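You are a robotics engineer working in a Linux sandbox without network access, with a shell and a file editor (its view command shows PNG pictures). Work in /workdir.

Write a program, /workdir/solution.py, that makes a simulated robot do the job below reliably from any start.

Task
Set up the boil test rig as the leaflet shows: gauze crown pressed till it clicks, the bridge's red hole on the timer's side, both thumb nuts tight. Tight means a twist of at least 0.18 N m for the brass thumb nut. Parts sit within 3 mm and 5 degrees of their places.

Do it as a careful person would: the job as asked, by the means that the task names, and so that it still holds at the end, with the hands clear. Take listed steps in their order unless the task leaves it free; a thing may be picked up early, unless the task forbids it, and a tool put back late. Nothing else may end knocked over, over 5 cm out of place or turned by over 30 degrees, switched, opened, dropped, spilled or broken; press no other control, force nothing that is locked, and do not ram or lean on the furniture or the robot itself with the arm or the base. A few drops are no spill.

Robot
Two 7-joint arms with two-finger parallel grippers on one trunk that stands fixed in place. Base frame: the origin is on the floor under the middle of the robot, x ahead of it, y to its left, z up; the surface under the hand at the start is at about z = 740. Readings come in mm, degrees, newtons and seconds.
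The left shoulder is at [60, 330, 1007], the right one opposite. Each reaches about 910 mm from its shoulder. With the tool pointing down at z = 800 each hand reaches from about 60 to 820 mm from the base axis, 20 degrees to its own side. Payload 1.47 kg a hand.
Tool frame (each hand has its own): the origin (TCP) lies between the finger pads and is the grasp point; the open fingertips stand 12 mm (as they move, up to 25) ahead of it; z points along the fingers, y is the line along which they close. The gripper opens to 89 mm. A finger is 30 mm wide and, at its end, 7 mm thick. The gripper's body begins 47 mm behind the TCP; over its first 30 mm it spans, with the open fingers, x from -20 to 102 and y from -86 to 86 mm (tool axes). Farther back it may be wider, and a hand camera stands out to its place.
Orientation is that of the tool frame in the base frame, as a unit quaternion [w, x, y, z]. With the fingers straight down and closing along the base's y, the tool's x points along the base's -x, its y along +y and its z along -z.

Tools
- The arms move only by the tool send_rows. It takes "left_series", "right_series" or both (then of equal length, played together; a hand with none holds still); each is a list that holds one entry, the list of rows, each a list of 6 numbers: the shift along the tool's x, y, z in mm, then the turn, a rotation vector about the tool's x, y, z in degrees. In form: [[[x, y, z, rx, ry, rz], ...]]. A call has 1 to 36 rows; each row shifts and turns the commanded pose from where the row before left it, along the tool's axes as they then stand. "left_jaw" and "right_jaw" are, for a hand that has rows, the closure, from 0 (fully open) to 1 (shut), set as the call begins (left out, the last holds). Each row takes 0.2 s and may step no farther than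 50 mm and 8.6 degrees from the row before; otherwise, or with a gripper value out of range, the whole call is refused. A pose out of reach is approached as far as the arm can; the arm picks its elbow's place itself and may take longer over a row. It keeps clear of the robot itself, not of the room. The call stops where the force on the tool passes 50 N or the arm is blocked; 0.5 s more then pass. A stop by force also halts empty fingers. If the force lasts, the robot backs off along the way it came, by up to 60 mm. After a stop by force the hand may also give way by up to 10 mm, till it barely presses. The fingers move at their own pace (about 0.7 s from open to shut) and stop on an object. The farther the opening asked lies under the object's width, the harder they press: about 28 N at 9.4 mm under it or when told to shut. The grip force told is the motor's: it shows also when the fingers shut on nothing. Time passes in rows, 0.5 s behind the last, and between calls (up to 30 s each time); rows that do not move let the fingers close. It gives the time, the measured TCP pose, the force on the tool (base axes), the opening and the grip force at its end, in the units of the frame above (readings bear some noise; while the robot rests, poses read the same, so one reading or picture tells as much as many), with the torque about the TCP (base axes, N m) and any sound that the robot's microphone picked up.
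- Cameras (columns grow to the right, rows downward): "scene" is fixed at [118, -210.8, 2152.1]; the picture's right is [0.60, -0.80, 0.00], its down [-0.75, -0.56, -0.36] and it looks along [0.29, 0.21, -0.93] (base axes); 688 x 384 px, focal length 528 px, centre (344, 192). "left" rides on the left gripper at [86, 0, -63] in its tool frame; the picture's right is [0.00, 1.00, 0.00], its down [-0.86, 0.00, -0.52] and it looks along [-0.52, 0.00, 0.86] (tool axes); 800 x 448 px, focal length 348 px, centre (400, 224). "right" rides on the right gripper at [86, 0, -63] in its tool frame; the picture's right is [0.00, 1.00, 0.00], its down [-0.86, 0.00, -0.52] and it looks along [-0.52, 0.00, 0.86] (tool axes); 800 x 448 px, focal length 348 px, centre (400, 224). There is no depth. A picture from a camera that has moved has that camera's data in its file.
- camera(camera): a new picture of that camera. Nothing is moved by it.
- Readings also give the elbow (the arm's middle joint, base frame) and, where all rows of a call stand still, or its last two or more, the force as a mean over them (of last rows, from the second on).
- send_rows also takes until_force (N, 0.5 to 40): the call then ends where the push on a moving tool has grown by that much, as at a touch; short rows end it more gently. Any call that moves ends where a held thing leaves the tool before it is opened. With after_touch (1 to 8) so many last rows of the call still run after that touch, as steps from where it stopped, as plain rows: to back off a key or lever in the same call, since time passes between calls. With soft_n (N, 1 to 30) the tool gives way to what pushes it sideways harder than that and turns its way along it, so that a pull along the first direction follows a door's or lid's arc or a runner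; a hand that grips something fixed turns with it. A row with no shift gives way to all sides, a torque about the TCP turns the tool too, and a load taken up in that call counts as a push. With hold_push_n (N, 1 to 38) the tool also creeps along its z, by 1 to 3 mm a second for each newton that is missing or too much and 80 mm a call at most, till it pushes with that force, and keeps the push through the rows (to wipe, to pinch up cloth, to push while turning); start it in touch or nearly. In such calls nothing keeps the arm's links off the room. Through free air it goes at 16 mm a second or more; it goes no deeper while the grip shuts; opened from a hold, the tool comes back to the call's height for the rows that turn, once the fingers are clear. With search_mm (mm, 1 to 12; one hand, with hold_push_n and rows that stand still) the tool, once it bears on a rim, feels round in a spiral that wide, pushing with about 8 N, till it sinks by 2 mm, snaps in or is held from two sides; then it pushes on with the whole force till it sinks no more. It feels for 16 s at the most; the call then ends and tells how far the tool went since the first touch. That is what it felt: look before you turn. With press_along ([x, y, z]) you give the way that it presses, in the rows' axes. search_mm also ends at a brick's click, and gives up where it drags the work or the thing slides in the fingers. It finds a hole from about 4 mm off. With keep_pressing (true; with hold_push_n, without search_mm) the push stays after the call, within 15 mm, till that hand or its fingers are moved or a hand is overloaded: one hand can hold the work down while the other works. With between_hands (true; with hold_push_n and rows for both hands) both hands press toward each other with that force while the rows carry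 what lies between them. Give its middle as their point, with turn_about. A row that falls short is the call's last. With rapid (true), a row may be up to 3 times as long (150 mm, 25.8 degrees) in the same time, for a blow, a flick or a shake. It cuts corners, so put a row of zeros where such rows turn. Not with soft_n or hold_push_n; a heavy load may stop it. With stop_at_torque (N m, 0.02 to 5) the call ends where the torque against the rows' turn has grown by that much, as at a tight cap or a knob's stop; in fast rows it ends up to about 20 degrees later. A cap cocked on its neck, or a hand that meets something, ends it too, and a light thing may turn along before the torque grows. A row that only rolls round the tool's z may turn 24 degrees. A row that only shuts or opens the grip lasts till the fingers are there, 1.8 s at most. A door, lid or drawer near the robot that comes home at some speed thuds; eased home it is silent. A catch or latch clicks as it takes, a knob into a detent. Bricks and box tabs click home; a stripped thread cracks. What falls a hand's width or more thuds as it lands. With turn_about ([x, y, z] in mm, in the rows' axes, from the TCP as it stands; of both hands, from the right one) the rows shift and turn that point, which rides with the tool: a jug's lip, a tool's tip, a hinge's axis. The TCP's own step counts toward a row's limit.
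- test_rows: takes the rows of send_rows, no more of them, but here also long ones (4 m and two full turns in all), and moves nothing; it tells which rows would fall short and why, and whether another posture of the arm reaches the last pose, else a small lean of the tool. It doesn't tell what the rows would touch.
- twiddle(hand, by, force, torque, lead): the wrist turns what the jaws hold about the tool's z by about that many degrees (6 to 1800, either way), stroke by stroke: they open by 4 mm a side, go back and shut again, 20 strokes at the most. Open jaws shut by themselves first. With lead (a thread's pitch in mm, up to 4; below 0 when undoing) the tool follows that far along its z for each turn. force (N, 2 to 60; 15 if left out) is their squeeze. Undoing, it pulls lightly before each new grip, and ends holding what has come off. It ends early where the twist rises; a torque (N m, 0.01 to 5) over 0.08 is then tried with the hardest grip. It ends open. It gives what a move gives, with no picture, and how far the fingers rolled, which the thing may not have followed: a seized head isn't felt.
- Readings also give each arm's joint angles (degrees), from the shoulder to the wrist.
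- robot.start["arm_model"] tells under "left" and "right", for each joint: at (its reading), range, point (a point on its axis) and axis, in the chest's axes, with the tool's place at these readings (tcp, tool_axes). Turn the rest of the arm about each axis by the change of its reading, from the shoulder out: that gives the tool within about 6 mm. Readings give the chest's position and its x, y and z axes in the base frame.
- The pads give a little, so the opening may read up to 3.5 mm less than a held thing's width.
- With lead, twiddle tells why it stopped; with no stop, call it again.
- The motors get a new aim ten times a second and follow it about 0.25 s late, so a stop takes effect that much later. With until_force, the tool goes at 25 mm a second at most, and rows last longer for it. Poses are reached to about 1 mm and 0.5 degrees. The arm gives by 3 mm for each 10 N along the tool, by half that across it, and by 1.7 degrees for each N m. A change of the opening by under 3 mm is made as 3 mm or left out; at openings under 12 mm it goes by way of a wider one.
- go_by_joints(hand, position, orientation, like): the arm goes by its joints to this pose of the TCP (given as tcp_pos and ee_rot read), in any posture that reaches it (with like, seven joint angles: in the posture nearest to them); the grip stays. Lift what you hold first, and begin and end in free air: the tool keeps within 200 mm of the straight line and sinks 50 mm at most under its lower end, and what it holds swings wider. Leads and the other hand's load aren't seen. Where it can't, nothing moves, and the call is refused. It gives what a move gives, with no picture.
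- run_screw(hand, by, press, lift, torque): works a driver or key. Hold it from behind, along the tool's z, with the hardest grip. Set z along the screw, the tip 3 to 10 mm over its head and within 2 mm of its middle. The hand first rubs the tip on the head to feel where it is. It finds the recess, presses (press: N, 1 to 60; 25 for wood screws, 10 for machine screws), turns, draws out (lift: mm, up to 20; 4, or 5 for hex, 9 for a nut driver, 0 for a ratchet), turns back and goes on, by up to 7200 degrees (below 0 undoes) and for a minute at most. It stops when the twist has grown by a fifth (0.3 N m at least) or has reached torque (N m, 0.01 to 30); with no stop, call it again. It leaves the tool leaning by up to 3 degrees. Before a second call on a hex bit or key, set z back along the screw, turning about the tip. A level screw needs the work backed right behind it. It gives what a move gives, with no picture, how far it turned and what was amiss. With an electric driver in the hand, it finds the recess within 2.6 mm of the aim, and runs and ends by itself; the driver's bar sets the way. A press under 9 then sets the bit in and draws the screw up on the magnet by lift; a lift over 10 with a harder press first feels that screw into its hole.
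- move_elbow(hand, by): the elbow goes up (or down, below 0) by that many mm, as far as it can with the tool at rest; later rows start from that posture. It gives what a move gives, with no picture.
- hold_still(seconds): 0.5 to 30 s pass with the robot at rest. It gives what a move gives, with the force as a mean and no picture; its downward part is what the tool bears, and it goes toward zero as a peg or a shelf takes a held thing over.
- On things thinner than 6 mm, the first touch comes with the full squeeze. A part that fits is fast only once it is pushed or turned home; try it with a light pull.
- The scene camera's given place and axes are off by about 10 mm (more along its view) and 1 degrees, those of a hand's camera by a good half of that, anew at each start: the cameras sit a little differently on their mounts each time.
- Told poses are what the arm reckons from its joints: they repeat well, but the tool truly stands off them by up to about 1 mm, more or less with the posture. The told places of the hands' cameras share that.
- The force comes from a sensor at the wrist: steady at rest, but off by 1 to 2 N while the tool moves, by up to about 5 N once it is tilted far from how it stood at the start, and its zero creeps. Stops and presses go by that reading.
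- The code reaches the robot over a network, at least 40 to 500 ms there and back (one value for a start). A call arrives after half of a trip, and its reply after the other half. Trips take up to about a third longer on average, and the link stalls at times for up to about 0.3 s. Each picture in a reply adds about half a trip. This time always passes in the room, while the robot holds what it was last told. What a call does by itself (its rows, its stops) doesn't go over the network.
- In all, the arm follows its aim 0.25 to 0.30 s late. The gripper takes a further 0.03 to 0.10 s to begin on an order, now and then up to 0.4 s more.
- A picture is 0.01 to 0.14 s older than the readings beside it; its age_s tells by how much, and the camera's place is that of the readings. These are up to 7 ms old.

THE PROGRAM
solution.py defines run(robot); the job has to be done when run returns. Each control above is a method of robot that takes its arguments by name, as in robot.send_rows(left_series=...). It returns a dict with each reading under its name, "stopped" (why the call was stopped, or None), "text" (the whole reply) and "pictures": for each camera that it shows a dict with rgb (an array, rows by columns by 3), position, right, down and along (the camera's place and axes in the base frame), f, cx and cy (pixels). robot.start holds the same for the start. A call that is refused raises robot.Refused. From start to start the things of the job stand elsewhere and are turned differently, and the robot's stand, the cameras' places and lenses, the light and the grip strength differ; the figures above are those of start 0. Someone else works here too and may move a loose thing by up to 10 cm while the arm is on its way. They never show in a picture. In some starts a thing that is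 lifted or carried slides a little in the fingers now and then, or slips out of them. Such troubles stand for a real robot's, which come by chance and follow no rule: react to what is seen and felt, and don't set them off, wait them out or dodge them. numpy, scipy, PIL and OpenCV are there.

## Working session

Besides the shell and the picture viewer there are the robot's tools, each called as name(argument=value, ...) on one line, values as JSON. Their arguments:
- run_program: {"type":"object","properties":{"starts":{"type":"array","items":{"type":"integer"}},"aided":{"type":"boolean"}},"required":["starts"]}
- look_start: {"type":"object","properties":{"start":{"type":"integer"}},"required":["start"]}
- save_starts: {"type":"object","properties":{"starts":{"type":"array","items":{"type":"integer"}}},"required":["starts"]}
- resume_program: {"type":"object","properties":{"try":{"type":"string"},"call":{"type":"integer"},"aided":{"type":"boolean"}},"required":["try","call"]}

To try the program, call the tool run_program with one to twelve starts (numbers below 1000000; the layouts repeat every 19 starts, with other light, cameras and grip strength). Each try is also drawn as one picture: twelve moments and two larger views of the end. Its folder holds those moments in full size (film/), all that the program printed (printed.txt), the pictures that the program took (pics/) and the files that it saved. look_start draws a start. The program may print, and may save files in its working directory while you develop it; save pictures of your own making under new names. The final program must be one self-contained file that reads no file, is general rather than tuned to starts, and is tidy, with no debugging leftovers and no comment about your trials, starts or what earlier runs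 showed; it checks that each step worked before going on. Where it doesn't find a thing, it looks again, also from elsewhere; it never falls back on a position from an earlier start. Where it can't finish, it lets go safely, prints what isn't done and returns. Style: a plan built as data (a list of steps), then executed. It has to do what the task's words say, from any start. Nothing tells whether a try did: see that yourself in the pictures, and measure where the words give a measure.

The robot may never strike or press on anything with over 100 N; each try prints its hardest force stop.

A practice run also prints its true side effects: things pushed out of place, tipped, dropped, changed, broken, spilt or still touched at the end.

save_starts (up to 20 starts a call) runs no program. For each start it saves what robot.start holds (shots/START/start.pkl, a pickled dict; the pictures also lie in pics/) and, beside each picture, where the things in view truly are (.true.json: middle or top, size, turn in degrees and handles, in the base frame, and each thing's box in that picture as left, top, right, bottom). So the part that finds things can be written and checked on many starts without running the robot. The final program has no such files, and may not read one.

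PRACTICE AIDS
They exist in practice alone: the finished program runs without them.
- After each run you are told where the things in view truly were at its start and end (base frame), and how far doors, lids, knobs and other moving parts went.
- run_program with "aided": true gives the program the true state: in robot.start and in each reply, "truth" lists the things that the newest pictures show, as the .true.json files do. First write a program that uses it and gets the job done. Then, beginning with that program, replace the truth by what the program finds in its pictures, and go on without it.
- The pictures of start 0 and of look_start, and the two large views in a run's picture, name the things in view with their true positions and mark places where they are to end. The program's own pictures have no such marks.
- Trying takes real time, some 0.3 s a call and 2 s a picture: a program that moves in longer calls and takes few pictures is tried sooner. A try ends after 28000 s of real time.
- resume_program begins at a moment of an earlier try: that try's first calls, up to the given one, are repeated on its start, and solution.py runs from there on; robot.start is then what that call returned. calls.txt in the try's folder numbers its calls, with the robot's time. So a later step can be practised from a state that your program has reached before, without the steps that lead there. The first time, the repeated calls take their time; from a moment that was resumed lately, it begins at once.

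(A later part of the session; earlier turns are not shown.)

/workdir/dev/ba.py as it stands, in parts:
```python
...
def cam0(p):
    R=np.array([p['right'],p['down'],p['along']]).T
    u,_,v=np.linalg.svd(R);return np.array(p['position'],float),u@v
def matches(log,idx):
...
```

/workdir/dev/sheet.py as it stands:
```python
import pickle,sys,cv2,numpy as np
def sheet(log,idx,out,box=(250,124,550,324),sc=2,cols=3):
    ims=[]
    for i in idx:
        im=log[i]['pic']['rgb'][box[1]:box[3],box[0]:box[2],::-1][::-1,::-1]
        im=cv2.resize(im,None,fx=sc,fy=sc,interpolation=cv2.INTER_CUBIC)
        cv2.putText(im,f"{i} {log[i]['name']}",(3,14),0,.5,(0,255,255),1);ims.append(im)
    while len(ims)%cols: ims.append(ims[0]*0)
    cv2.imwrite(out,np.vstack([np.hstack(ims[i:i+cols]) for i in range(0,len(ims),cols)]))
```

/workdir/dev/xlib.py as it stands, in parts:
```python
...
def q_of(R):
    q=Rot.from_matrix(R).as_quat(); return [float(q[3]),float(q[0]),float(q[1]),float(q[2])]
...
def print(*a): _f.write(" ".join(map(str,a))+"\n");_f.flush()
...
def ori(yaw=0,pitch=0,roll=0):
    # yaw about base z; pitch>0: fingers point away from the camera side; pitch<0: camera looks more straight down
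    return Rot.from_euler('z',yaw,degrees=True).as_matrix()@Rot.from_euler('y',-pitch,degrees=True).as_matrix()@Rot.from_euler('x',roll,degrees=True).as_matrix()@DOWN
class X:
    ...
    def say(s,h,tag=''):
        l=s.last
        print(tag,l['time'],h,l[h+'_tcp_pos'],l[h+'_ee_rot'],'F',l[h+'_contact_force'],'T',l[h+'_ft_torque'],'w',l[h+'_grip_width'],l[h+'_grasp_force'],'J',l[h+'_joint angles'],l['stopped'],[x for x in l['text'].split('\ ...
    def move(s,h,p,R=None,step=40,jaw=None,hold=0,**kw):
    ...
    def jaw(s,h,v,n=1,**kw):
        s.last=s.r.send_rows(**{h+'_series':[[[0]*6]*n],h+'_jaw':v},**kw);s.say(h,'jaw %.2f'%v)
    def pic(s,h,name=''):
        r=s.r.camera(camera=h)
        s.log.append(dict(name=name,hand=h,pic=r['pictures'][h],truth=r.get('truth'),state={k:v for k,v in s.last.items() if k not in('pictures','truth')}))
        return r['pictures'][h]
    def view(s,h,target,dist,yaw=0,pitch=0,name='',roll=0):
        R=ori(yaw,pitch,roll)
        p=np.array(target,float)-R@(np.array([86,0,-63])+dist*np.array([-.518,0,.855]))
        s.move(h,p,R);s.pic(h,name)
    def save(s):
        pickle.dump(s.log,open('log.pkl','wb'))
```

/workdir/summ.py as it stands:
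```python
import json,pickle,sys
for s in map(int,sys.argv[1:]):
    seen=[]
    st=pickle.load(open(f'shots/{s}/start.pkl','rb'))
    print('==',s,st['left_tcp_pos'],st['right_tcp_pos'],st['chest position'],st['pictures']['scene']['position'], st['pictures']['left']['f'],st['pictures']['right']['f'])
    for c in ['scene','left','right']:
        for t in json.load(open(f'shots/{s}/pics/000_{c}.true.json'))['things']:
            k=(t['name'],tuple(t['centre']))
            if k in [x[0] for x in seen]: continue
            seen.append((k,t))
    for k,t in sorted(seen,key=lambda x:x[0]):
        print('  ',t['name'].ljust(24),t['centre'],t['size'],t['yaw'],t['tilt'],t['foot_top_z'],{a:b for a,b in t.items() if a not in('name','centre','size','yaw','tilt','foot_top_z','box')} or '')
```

View /tmp/a.png

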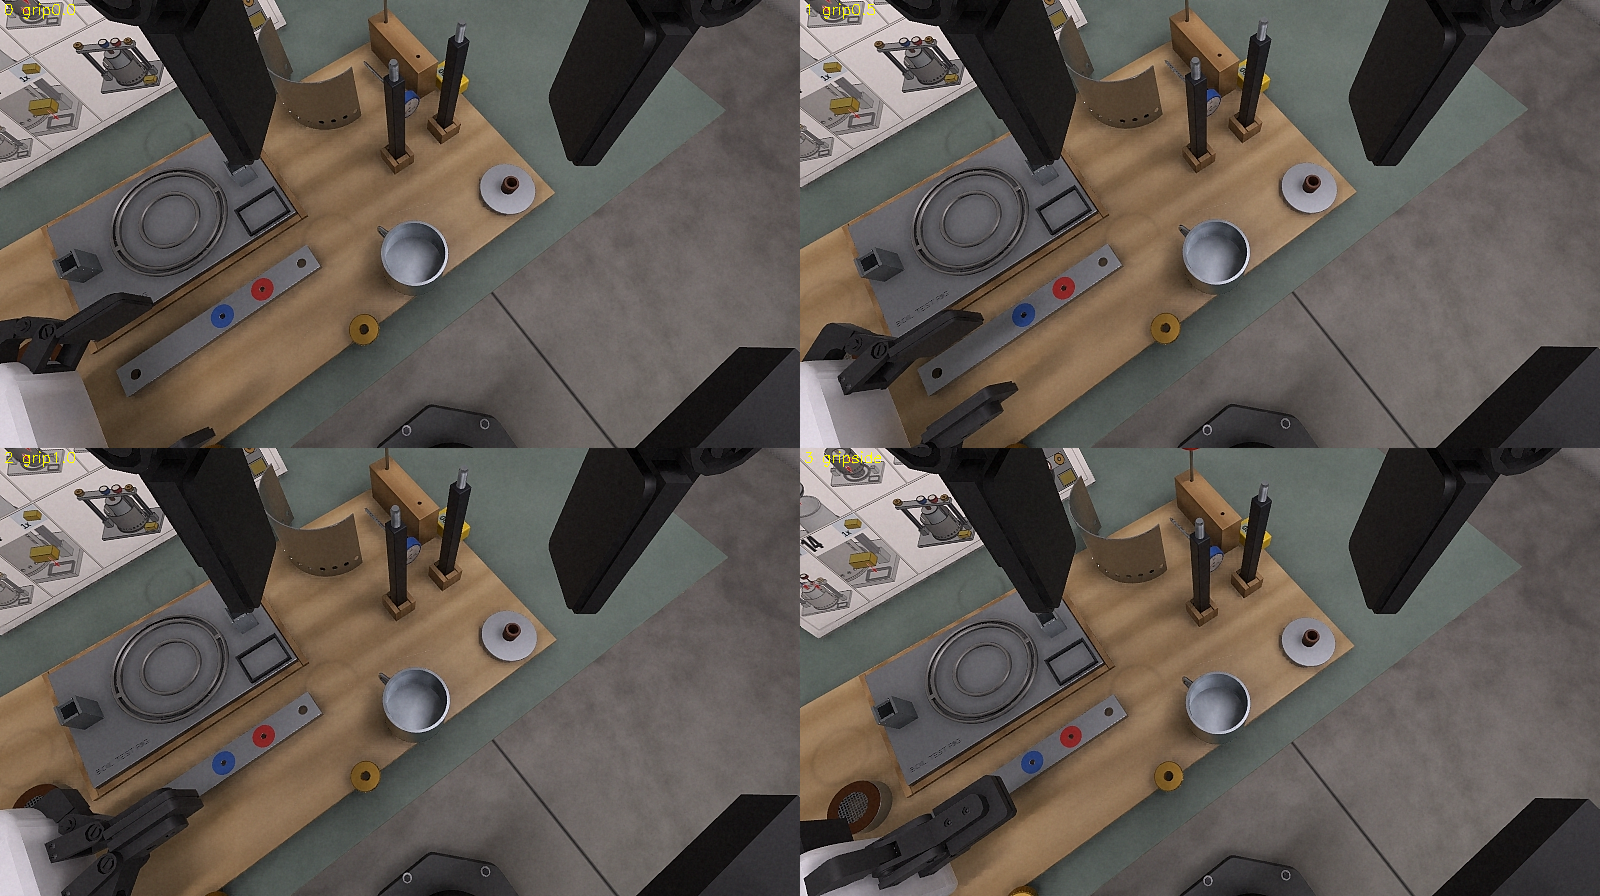

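View /tmp/b.png

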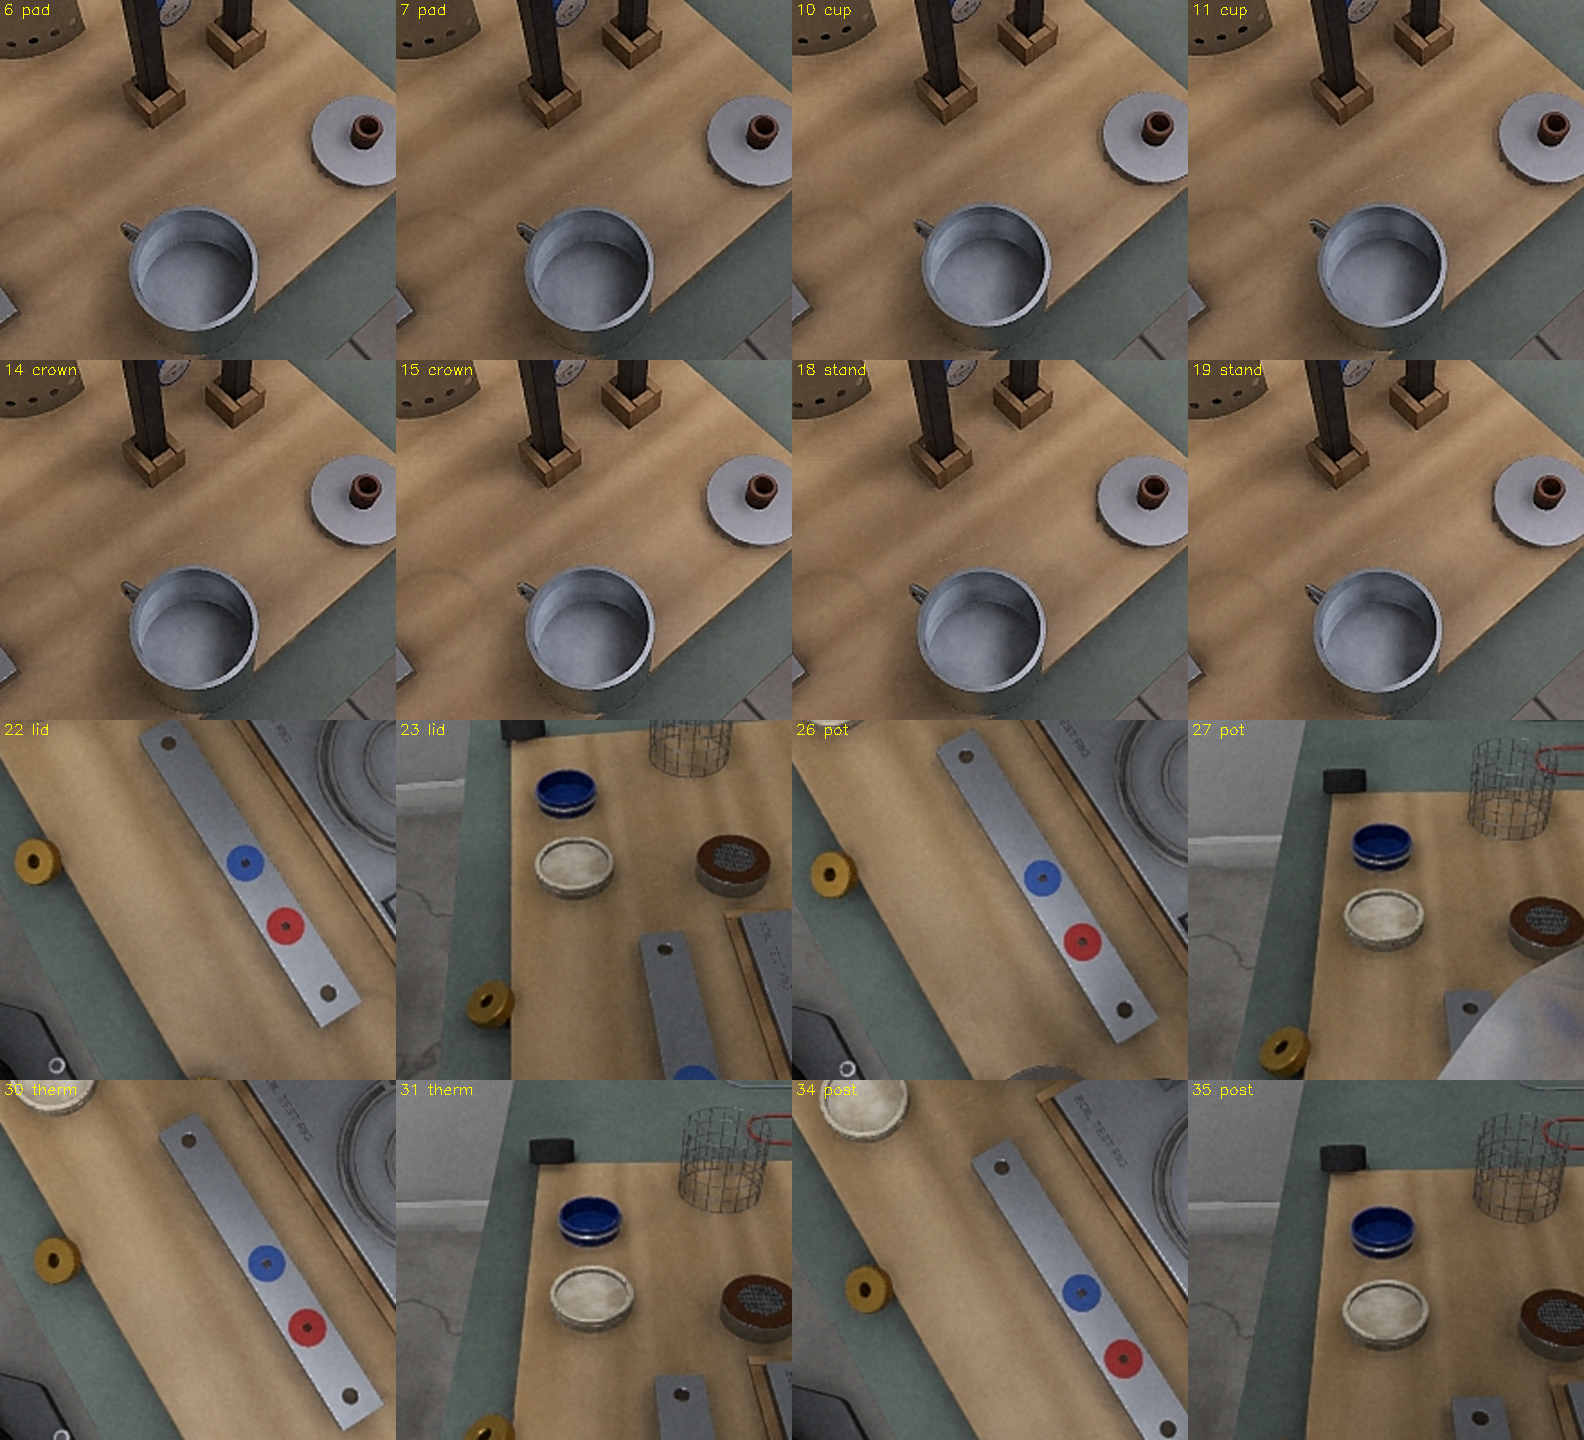

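```bash
cd /workdir; grep ^mv runs/004_start2/log.txt | sed -E 's/ (left|right) \[[^]]*\] \[[^]]*\] F \[[^]]*\] T \[[^]]*\] w [0-9. ]*/ \1 /' | sed -n '3,8p;14,20p' | cut -c1-250; sed -n 1,12p runs/004_start2/calls.txt; python3 -c "
import pickle
log=pickle.load(open('runs/004_start2/log.pkl','rb'))
print(log[7]['state']['text']);print({k:v for k,v in log[7]['state'].items() if k!='text'})"
```

```text
mv [480.   0. 900.] err [-0.8  0.4 -0.1] [-0.   0.2 -0.2] 33.0 left J [28.4, 27.9, -17.4, 128.0, 104.9, 91.7, -153.4] None []
mv [ 508.4    1.6 1091.6] err [ -52.7 -180.2  -43.2] [-11.9 -14.5   9. ] 35.7 right J [-119.1, -92.8, 38.6, 98.9, 82.4, 153.4, 175.2] None []
mv [ 508.4    1.6 1091.6] err [ -52.7 -178.8  -43.1] [-11.3 -14.5   8.8] 39.4 right J [-120.3, -93.7, 37.4, 99.0, 84.0, 155.1, 175.3] None []
mv [ 508.4    1.6 1091.6] err [ -52.7 -178.8  -43. ] [-11.3 -14.5   8.8] 42.3 right J [-120.3, -93.7, 37.4, 99.0, 84.0, 155.1, 175.3] None []
mv [ 420. -300. 1020.] err [ 0.   0.4 -1.2] [-0.1  0.  -0.1] 44.6 right J [-123.4, -105.2, 34.5, 120.4, 72.1, 144.9, 145.0] None []
mv [480.   0. 900.] err [-0.7  0.5 -1.6] [-0.2 -0.1  0.1] 49.7 left J [-62.9, 106.9, 75.8, 133.6, -27.0, 17.4, -174.8] None []
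mv [483.  185.  778.2] err [-0.5 -0.3  0.2] [ 0.1 -0.2  0.2] 62.0 left J [-110.8, -23.1, 131.0, 132.4, 30.2, 35.7, -92.5] None []
mv [483. 185. 950.] err [1.1 0.2 0. ] [0.  0.2 0. ] 66.2 left J [-94.2, 6.9, 114.9, 122.9, -7.2, 60.4, -65.5] None []
mv [480.  60. 950.] err [0.5 0.6 0.3] [0.1 0.1 0.3] 69.9 left J [-69.5, 76.2, 83.4, 136.9, 34.3, 27.6, -122.4] None []
mv [ 490.2   17.3 1057.5] err [ -46.6 -208.1  -25.5] [-9.6 -9.6 19.5] 71.5 right J [-119.3, -101.3, 33.3, 108.6, 83.4, 153.8, 175.3] None []
mv [ 480.    69.  1029.8] err [ -36.4 -260.2    2.1] [25.5 10.3 49.1] 73.0 right J [-119.3, -101.3, 33.3, 108.7, 83.5, 153.7, 175.3] None []
mv [ 420. -300. 1020.] err [-0.4 -0.1  0.3] [ 0.2  0.2 -0.1] 74.8 right J [-123.8, -104.9, 34.4, 120.1, 71.9, 145.3, 144.6] None []
mv [483. 185. 950.] err [ 0.7 -0.4 -0.5] [0.2 0.1 0. ] 78.0 left J [-96.3, 6.3, 117.0, 123.0, -6.7, 60.3, -65.8] None []
1 1.1 s send_rows
2 2.4 s send_rows
3 3.6 s send_rows
4 4.8 s send_rows
5 6.1 s send_rows
6 7.3 s send_rows
7 8.5 s send_rows
8 9.8 s send_rows
9 11.0 s send_rows
10 12.5 s send_rows
11 13.8 s send_rows
12 15.0 s send_rows
time: 73.0
left_tcp_pos: [480.0, 60.4, 950.5]
left_ee_rot: [0.499, 0.501, -0.499, 0.501]
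left_contact_force: [1.4, 3.5, -1.5]
left_ft_torque: [-0.19, -0.02, -0.18]
left_grip_width: 58.0
left_grasp_force: 27.4
left_joint angles: [-69.6, 76.2, 83.4, 136.9, 34.2, 27.6, -122.4]
left_elbow: [209.1, 580.0, 1071.1]
right_tcp_pos: [443.6, -191.2, 1031.9]
right_ee_rot: [-0.05, 0.343, 0.938, 0.031]
right_contact_force: [0.1, 0.1, -0.3]
right_ft_torque: [-0.01, 0.02, 0.0]
right_grip_width: 88.8
right_grasp_force: 0.1
right_joint angles: [-119.3, -101.3, 33.3, 108.7, 83.5, 153.7, 175.3]
right_elbow: [230.0, -86.1, 993.1]
right hand out of reach, approached as far as the arm can: row 1 (row 1: joint 7 at its end (1 is at the shoulder); short by 33.0 mm and 7.0 degrees)
right joints allow a turn about the tool's z of: [0.0, -360.0]
chest position: [-0.0, 0.1, 1006.8]
chest axes: [[1.0, 0.0, 0.0], [0.0, 1.0, 0.0], [0.0, 0.0, 1.0]]
{'stopped': None, 'time': 73.0, 'left_tcp_pos': [480.0, 60.4, 950.5], 'left_ee_rot': [0.499, 0.501, -0.499, 0.501], 'left_contact_force': [1.4, 3.5, -1.5], 'left_ft_torque': [-0.19, -0.02, -0.18], 'left_grip_width': 58.0, 'left_grasp_force': 27.4, 'left_joint angles': [-69.6, 76.2, 83.4, 136.9, 34.2, 27.6, -122.4], 'left_elbow': [209.1, 580.0, 1071.1], 'right_tcp_pos': [443.6, -191.2, 1031.9], 'right_ee_rot': [-0.05, 0.343, 0.938, 0.031], 'right_contact_force': [0.1, 0.1, -0.3], 'right_ft_torque': [-0.01, 0.02, 0.0], 'right_grip_width': 88.8, 'right_grasp_force': 0.1, 'right_joint angles': [-119.3, -101.3, 33.3, 108.7, 83.5, 153.7, 175.3], 'right_elbow': [230.0, -86.1, 993.1], 'right hand out of reach, approached as far as the arm can': 'row 1 (row 1: joint 7 at its end (1 is at the shoulder); short by 33.0 mm and 7.0 degrees)', "right joints allow a turn about the tool's z of": [0.0, -360.0], 'chest position': [-0.0, 0.1, 1006.8], 'chest axes':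 [[1.0, 0.0, 0.0], [0.0, 1.0, 0.0], [0.0, 0.0, 1.0]]}
```

```bash
cd /workdir; cat > dev/kin.py <<'E'
def spin(axis, deg):
    """Rotation matrices about one axis by one or many angles."""
    axis = np.asarray(axis, float) / np.linalg.norm(axis)
    k = np.cross(np.eye(3), axis)
    a = np.radians(np.asarray(deg, float))[..., None, None]
    return np.eye(3) + np.sin(a) * k + (1 - np.cos(a)) * (k @ k)
def pose(R=np.eye(3), p=(0, 0, 0)):
    R, p = np.asarray(R, float), np.asarray(p, float)
    T = np.zeros(np.broadcast_shapes(R.shape[:-2], p.shape[:-1]) + (4, 4))
    T[..., :3, :3], T[..., :3, 3], T[..., 3, 3] = R, p, 1
    return T
class Kin:
    def __init__(self, start, hand):
        m = start["arm_model"][hand]
        chest = np.array(start["chest position"])
        self.q0 = np.array(m["at"]); self.lo, self.hi = np.array(m["range"]).T
        self.points = np.array(m["point"]) + chest
        self.axes = np.array(m["axis"]); self.axes /= np.linalg.norm(self.axes, axis=1)[:, None]
        self.tool = pose(Rot.from_matrix(np.array(m["tool_axes"]).T).as_matrix(), np.array(m["tcp"]) + chest)
        self.side = 1 if hand == "left" else -1
    def forward(self, q):
        T = np.tile(np.eye(4), (len(q), 1, 1)); pts, axes = [], []
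        for i in range(7):
            pts.append(T[:, :3, :3] @ self.points[i] + T[:, :3, 3]); axes.append(T[:, :3, :3] @ self.axes[i])
            R = spin(self.axes[i], q[:, i] - self.q0[i])
            T = T @ pose(R, self.points[i] - R @ self.points[i])
        return T @ self.tool, np.stack(pts, 1), np.stack(axes, 1)
    def solve(self, goals, q, n=30):
        q = np.array(np.broadcast_to(q, (len(goals), 7)), float)
        for _ in range(n):
            T, pts, axes = self.forward(q)
            e = np.c_[goals[:, :3, 3] - T[:, :3, 3], 200 * Rot.from_matrix(goals[:, :3, :3] @ T[:, :3, :3].transpose(0, 2, 1)).as_rotvec(), -.3 * q[:, 2]]
            J = np.zeros((len(q), 7, 7))
            J[:, :3] = np.cross(axes, T[:, None, :3, 3] - pts).transpose(0, 2, 1); J[:, 3:6] = 200 * axes.transpose(0, 2, 1); J[:, 6, 2] = .3 * 57.3
            Jt = J.transpose(0, 2, 1)
            d = np.degrees(np.linalg.solve(Jt @ J + 150 * np.eye(7), Jt @ e[..., None])[..., 0])
            q += d / np.maximum(1, np.abs(d).max(1, keepdims=True) / 25)
            q[:, 6] = (q[:, 6] + 180) % 360 - 180
            q[:, :6] = np.clip(q[:, :6], self.lo[:6] + 3, self.hi[:6] - 3)
        return q, np.linalg.norm(e[:, :6], axis=1)
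    def natural(self, T):
        best=None
        q,e=self.solve(np.array([T]*3),np.array([[10,10,0,100,j,70,0] for j in (0,80,-80)]),50)
        i=np.argmin(e+np.abs(q[:,4])*.01);return q[i],e[i]
E
python3 - <<'E'
import pickle,os
os.chdir('/tmp');exec(open('/workdir/dev/xlib.py').read());del print
exec(open('/workdir/dev/kin.py').read())
np.set_printoptions(precision=0,suppress=True)
for s in range(19):
    st=pickle.load(open(f'/workdir/shots/{s}/start.pkl','rb'));print(s,np.array(st['left_joint angles']),np.array(st['right_joint angles']))
for h,sd in(('left',1),('right',-1)):
    k=Kin(st,h)
    for p,yaw,pi in [([400,200,1080],0,-10),([665,0,800],0,0),([665,0,800],90,0),([665,0,800],180,0),([715,50,920],0,0),([715,50,920],0,15),([715,50,920],90,0),([565,0,920],180,-90)]:
        q,e=k.natural(pose(ori(yaw*sd,pi),[p[0],p[1]*sd,p[2]]));print(h,p,yaw,pi,q,round(e,1))
log=pickle.load(open('/workdir/runs/004_start2/log.pkl','rb'));st=pickle.load(open(f'/workdir/shots/2/start.pkl','rb'))
for h in('left','right'):
    k=Kin(st,h);print(np.abs(k.forward(np.array([l['state'][h+'_joint angles'] for l in log]))[0][:,:3,3]-[l['state'][h+'_tcp_pos'] for l in log]).max(0)*10)
E
```

```text
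0 [  80.  -53.  -42.  125.  -33.   98. -134.] [  37.  -11.    1.  106.    0.   85. -141.]
1 [  80.  -51.  -44.  127.  -33.   94. -134.] [  26.   -2.    6.  115.    0.   67. -148.]
2 [  36.  -25.  -15.  120.   -6.   84. -157.] [-14.   8. -29.  92.   4.  81. 137.]
3 [  51.  -17.  -12.  110.   -4.   86. -141.] [-47. -15.  -2. 121.  -0.  74. 131.]
4 [  42.  -14.   -4.  112.   -1.   82. -142.] [-47. -15.  -2. 114.  -1.  81. 130.]
5 [  40.  -13.  -14.  116.   -3.   76. -152.] [  68.  -28.  -56.  120.  -23.   78. -159.]
6 [  65.  -41.  -25.  121.  -16.   97. -136.] [  46.  -15.   -8.  113.   -2.   82. -141.]
7 [ 123.  -33.  -97.   99.  -34.   78. -148.] [  86.  -24.  -51.  117.  -19.   79. -139.]
8 [  29.  -21.  -18.  123.   -7.   77. -167.] [  82.  -28.  -51.  127.  -22.   73. -139.]
9 [  46.  -12.   -7.  104.   -2.   88. -141.] [  76.  -42.  -40.  117.  -25.   97. -140.]
10 [  60.  -21.  -21.  113.   -8.   87. -139.] [  80.  -32.  -45.  116.  -22.   88. -140.]
11 [  84.  -46.  -43.  117.  -30.   99. -134.] [  37.  -12.    2.  115.    0.   78. -142.]
12 [  83.  -22.  -50.  118.  -17.   77. -141.] [-48. -14.  -2. 106.  -0.  88. 130.]
13 [  56.  -22.  -40.  127.  -15.   71. -156.] [  48.  -17.  -10.  115.   -3.   81. -141.]
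14 [  40.  -15.  -14.  120.   -4.   75. -153.] [  78.  -36.  -45.  123.  -25.   84. -139.]
15 [  40.  -14.  -14.  118.   -3.   75. -153.] [  81.  -32.  -48.  123.  -24.   80. -138.]
16 [  39.  -18.  -15.  124.   -5.   74. -154.] [  98.  -40.  -57.  113.  -33.   92. -133.]
17 [  60.  -30.  -22.  116.  -11.   92. -139.] [  86.  -22.  -51.  114.  -17.   81. -140.]
18 [  77.  -39.  -43.  123.  -26.   88. -138.] [  42.  -13.   -4.  110.   -1.   83. -141.]
left [400, 200, 1080] 0 -10 [  19.  -14.    0.  112.    3.   92. -161.] 0.0
left [665, 0, 800] 0 0 [  29.   56.    0.   60.   -0.   64. -151.] 0.0
left [665, 0, 800] 90 0 [ 29.  56.   0.  60.  -0.  64. -61.] 0.0
left [665, 0, 800] 180 0 [29. 56.  0. 60. -0. 64. 29.] 0.0
left [715, 50, 920] 0 0 [  23.   66.    0.   22.   -0.   91. -157.] 4.6
left [715, 50, 920] 0 15 [  25.   41.    0.   70.   -8.   55. -152.] 0.0
left [715, 50, 920] 90 0 [ 23.  66.   0.  22.  -0.  90. -67.] 4.5
left [565, 0, 920] 180 -90 [ 53.  51.  -0. 112.  55. -80. -14.] 0.0
right [400, 200, 1080] 0 -10 [  19.  -14.    0.  112.    3.   92. -161.] 0.0
right [665, 0, 800] 0 0 [  29.   56.    0.   60.    0.   64. -151.] 0.0
right [665, 0, 800] 90 0 [ 29.  56.   0.  60.   0.  64. -61.] 0.0
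right [665, 0, 800] 180 0 [29. 56.  0. 60.  0. 64. 29.] 0.0
right [715, 50, 920] 0 0 [  23.   66.    0.   22.   -0.   91. -157.] 4.5
right [715, 50, 920] 0 15 [  25.   41.    0.   70.   -8.   55. -152.] 0.0
right [715, 50, 920] 90 0 [ 23.  66.   0.  23.  -0.  90. -67.] 4.5
right [565, 0, 920] 180 -90 [ 53.  51.  -0. 112.  55. -80. -14.] 0.0
[7. 7. 9.]
[4. 9. 6.]
```

```bash
cd /workdir; cat >> dev/kin.py <<'E'
def joints(x,h,p,R,like=None):
    k=Kin(x.r.start,h);q,e=k.natural(pose(R,p));t=time.time()
    try:
        x.last=x.r.go_by_joints(hand=h,position=[float(v) for v in p],orientation=q_of(R),like=[float(v) for v in q])
        x.say(h,'jt %s %.1f real %.1f err %s'%(np.round(q),e,time.time()-t,np.round(x.pose(h)[0]-p,1)))
    except x.r.Refused as ex: print('REFUSED',ex,q,e)
def jview(x,h,target,dist,yaw=0,pitch=0,name='',roll=0):
    R=ori(yaw,pitch,roll)
    joints(x,h,np.array(target,float)-R@(np.array([86,0,-63])+dist*np.array([-.518,0,.855])),R);x.pic(h,name)
E
cat > dev/t.py <<'E'
def tip(w):
    s=(35.465-(88.9-w)/2)/55;return 12+55*np.sqrt(1-s*s)-42.04
def run(robot):
    x=X(robot);t0=time.time()
    L,Rr='left','right'
    HOME={L:([400,300,1050],ori(40)),Rr:([400,-300,1050],ori(-40))}
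    for h in HOME:joints(x,h,*HOME[h])
    t=time.time();r=robot.test_rows(right_series=[[[0,0,0,0,0,170],[0,0,200,0,0,0]]]);print(time.time()-t,r)
    t=time.time();r=robot.test_rows(right_series=[[[0,0,0,0,0,-170],[0,0,200,0,0,0]]]);print(time.time()-t,r)
    t=time.time();r=robot.test_rows(right_series=[[[-400,0,0,0,0,0],[0,0,200,0,0,0]]]);print(time.time()-t,r)
    def show(h,name,d):
        o=Rr if h==L else L;s=1 if h==L else -1
        x.move(h,[480,s*60,930],ori(s*90,-90))
        c=np.array([480,s*(60-d),930])
        jview(x,o,c,200,-s*90,-20,name);x.view(o,c,200,-s*90,25,name)
        joints(x,o,*HOME[o])
    def grab(h,name,c,ztip,w,yaw,d=25,opn=0):
        R=ori(yaw)
        x.move(h,[c[0],c[1],max(900,ztip+70)],R,jaw=opn)
        p=np.array([c[0],c[1],ztip+tip(w)])
        x.move(h,p+[0,0,15],R);x.move(h,p,R);x.jaw(h,1)
        x.move(h,[c[0],c[1],max(950,ztip+120)],R)
        show(h,name,d)
        x.move(h,[c[0],c[1],max(950,ztip+120)],R);x.move(h,p+[0,0,15],R);x.move(h,p+[0,0,1],R);x.jaw(h,opn);x.move(h,[c[0],c[1],max(900,ztip+70)],R)
        joints(x,h,*HOME[h])
    # gripper shape
    x.move(L,[480,0,850],ori(90,-90))
    for v in (0,.5,1):
        x.jaw(L,v);jview(x,Rr,[480,30,850],330,-90,-31,'grip%.1f'%v)
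    joints(x,Rr,*HOME[Rr])
    x.move(L,[480,0,900],Rot.from_euler('y',-90,degrees=True).as_matrix()@ori(90,-90))
    jview(x,Rr,[480,60,900],330,-90,-31,'gripside')
    joints(x,Rr,*HOME[Rr]);x.move(L,[480,100,1000],ori(90,-90),jaw=0);joints(x,L,*HOME[L])
    grab(L,'cup',[483,273],760,52,90)
    grab(L,'crown',[599,169],760,53,0)
    grab(L,'stand',[598,328],795,73,13,40)
    grab(Rr,'lid',[471,-334],764,16,-30,30)
    grab(Rr,'pot',[471,-191],790,62,-76,40)
    grab(Rr,'therm',[721,-340],856,34,-30,60)
    grab(Rr,'post',[580,-255],870,14,0,80,opn=.5)
    x.save();print('real',time.time()-t0)
E
cat dev/xlib.py dev/kin.py dev/t.py > solution.py
```

```text
(no output)
```

run_program(starts=[2])

```text
start 2: the program ran to its end; ended at 277 s after 141 calls; force stops 0; side effects: none; picture: runs/005_start2/film.png
truly, at the start (base frame, mm): cream heat pad middle [483.0, 185.0, 758.0], turned -90.0 degrees; blue burner cup middle [483.0, 273.0, 760.0], turned -90.0 degrees; black felt wick middle [447.0, 392.0, 758.0], turned 130.0 degrees; tall mesh pot stand middle [598.0, 328.0, 784.0], turned -77.0 degrees; tapered test pot middle [471.0, -191.0, 781.0], turned -76.0 degrees; vented test pot lid middle [471.0, -334.0, 764.0], turned -112.0 degrees; half windscreen middle [793.0, 304.0, 789.0], turned 48.0 degrees; half windscreen middle [708.0, -210.0, 794.0], turned 17.0 degrees; square post middle [580.0, -255.0, 831.0], turned -90.0 degrees; square post middle [580.0, -325.0, 831.0], turned -90.0 degrees; thermometer bridge middle [535.0, 0.0, 757.0], turned -90.0 degrees; blue dial thermometer middle [669.0, -301.0, 769.0], turned -86.0 degrees; red dial thermometer middle [721.0, -340.0, 810.0], turned -90.0 degrees; yellow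 timer middle [632.0, -374.0, 761.0], turned 2.0 degrees; gauze crown middle [599.0, 169.0, 760.0], turned 1.0 degrees; brass thumb nut middle [424.0, 72.0, 750.0], turned 51.0 degrees
truly, at the end (base frame, mm): cream heat pad middle [483.0, 185.0, 758.0], turned -90.0 degrees; blue burner cup middle [484.0, 272.0, 760.0], turned -90.0 degrees; black felt wick middle [447.0, 392.0, 758.0], turned 130.0 degrees; tall mesh pot stand middle [597.0, 328.0, 784.0], turned -77.0 degrees; tapered test pot middle [479.0, -189.0, 781.0], turned -77.0 degrees; vented test pot lid middle [471.0, -334.0, 764.0], turned -112.0 degrees; half windscreen middle [793.0, 304.0, 789.0], turned 48.0 degrees; half windscreen middle [708.0, -210.0, 794.0], turned 17.0 degrees; square post middle [580.0, -255.0, 831.0], turned -90.0 degrees; square post middle [580.0, -325.0, 831.0], turned -90.0 degrees; thermometer bridge middle [535.0, 0.0, 757.0], turned -90.0 degrees; blue dial thermometer middle [669.0, -304.0, 769.0], turned -87.0 degrees; red dial thermometer middle [721.0, -340.0, 810.0], turned -88.0 degrees; yellow timer middle [632.0, -374.0, 761.0], turned 2.0 degrees; gauze crown middle [598.0, 170.0, 760.0], turned 1.0 degrees; brass thumb nut middle [424.0, 72.0, 750.0], turned 51.0 degrees
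```

```bash
cd /workdir; head -9 runs/005_start2/log.txt | sed -E 's/ \[[^]]*\] \[[^]]*\] F \[[^]]*\] T \[[^]]*\] w [0-9. ]*/ /' | cut -c1-900;  grep -c REFUSED runs/005_start2/log.txt; grep REFUSED runs/005_start2/log.txt | head -3; python3 -c "
import sys;sys.path.insert(0,'dev')
from sheet import *
log=pickle.load(open('runs/005_start2/log.pkl','rb'))
sheet(log,range(4),'/tmp/a.png',box=(250,60,550,448),sc=1.3,cols=4)
sheet(log,range(4,len(log)),'/tmp/b.png',box=(290,124,510,324),sc=1.8,cols=4)
"
```

```text
jt [   5.  -27.   -0.  129.    0.   78. -135.] 0.0 real 0.7 err [ 0.1 -0.2 -0.3] 1.5 left J [6.7, -26.8, -1.4, 128.9, -0.4, 78.0, -134.6] None []
jt [   5.  -27.   -0.  129.    0.   78. -135.] 0.0 real 2.6 err [-0.3  0.1  0. ] 7.9 right J [7.1, -27.1, -1.7, 129.1, -0.7, 77.8, -134.3] None []
0.38770008087158203 {'stopped': None, 'text': 'every row is in reach', 'every row is in reach': '', 'pictures': {}}
0.495302677154541 {'stopped': None, 'text': "right hand would fall short: row 1, 2 (row 1: the arm would meet the robot's body; short by 0.0 mm and 49.0 degrees; another posture of the arm reaches the last pose)", 'right hand would fall short': "row 1, 2 (row 1: the arm would meet the robot's body; short by 0.0 mm and 49.0 degrees; another posture of the arm reaches the last pose)", 'pictures': {}}
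0.4419517517089844 {'stopped': None, 'text': 'right hand would fall short: row 1, 2 (row 1: the arm is stretched; short by 30.0 mm and 0.0 degrees; another posture of the arm reaches the last pose)', 'right hand would fall short': 'row 1, 2 (row 1: the arm is stretched; short by 30.0 mm and 0.0 degrees; another posture of the arm reaches the last pose)', 'pictures': {}}
mv [480.   0. 850.] err [ 0.9  0.8 -0.2] [-0.  0.  0.] 12.4 left J [10.1, 35.3, 1.8, 124.4, 100.6, 85.0, -160.4] None []
jaw 0.00 13.4 left J [10.1, 35.3, 1.8, 124.5, 100.7, 85.0, -160.4] None []
jt [ 27.  -3.   0. 109.  31.  63. -75.] 0.0 real 1.7 err [-0.3 -0.  -0.1] 15.8 right J [23.9, -2.9, 3.0, 108.8, 31.3, 62.7, -75.2] None []
jaw 0.50 17.6 left J [10.1, 35.2, 1.8, 124.5, 100.7, 85.0, -160.4] None []
0
```

View /tmp/a.png

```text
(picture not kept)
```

View /tmp/b.png

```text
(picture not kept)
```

```bash
cd /workdir; ls . dev runs
cat > dev/t1.py <<'E'
import sys;sys.path.insert(0,'dev')
from ba import *
log=pickle.load(open('runs/004_start2/log.pkl','rb'))[::3]+pickle.load(open('runs/005_start2/log.pkl','rb'))
M=matches(log,range(len(log)));M=M[np.random.rand(len(M))<.5];x=solve(log,None,M);np.save('dev/cal2.npy',x[:20].reshape(2,10)[:,:6])
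E
python3 dev/t1.py
```

```text
.:
dev
pics
runs
shots
solution.py
start0
summ.py

dev:
ba.py
kin.py
sheet.py
t.py
xlib.py

runs:
002_start0
003_start0
004_start2
005_start2
n 3873 7435 med 0.22154110874498587
[[-2.15 -4.8  -1.68  0.14 -0.23  1.1   0.   -0.    0.   -0.  ]
 [ 3.89  5.72  0.61  0.06  0.23 -0.12 -0.   -0.    0.   -0.  ]]
```

```bash
cd /workdir; cat > dev/ortho.py <<'E'
import sys;sys.path.insert(0,'/workdir/dev')
from ba import *
def camT(l,cal):
    P,R=cam0(l['pic']);c=cal[int(l['hand']=='right')]
    return P+R@c[:3],R@Rot.from_rotvec(np.radians(c[3:6])).as_matrix()
def toolT(l,h):
    q=l['state'][h+'_ee_rot'];return np.array(l['state'][h+'_tcp_pos']),Rot.from_quat([*q[1:],q[0]]).as_matrix()
def ortho(l,cal,o,a,b,ra,rb,sc,grid=10,gamma=.6):
    P,R=camT(l,cal)
    A,B=np.meshgrid(np.arange(ra[0],ra[1],1/sc),np.arange(rb[0],rb[1],1/sc))
    X=(np.array(o)+A[...,None]*np.array(a)+B[...,None]*np.array(b)-P)@R
    u=(X[...,0]/X[...,2]*348.1+399.5).astype('f4');v=(X[...,1]/X[...,2]*348.1+223.5).astype('f4')
    im=cv2.remap(np.ascontiguousarray(l['pic']['rgb'][:,:,::-1]),u,v,cv2.INTER_CUBIC)
    im=(255*(im/255.)**gamma).astype('u1');ov=im.copy()
    for t in range(-(-ra[0]//grid)*grid,ra[1],grid):
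        cv2.line(ov,(int((t-ra[0])*sc),0),(int((t-ra[0])*sc),9999),(0,255,0),1)
    for t in range(-(-rb[0]//grid)*grid,rb[1],grid):
        cv2.line(ov,(0,int((t-rb[0])*sc)),(9999,int((t-rb[0])*sc)),(0,255,0),1)
    im=cv2.addWeighted(im,.75,ov,.25,0);g2=grid*(1 if grid*sc>34 else 2)
    for t in range(-(-ra[0]//g2)*g2,ra[1],g2): cv2.putText(im,str(t),(int((t-ra[0])*sc)+1,10),0,.35,(0,255,255),1)
    for t in range(-(-rb[0]//g2)*g2,rb[1],g2): cv2.putText(im,str(t),(0,int((t-rb[0])*sc)-1),0,.35,(0,255,255),1)
    return im
E
python3 - <<'E'
import sys;sys.path.insert(0,'/workdir/dev')
from ortho import *
log=pickle.load(open('runs/005_start2/log.pkl','rb'));cal=np.load('dev/cal2.npy')
ims=[]
for i in (0,2):
    p,R=toolT(log[i],'left');ims.append(ortho(log[i],cal,p+R[:,0]*8,R[:,1],R[:,2],(-20,100),(-170,35),4))
p,R=toolT(log[3],'left');ims.append(ortho(log[3],cal,p,R[:,0],R[:,2],(-70,115),(-170,35),4))
cv2.imwrite('/tmp/a.png',np.hstack(ims))
E
```

```text
(no output)
```

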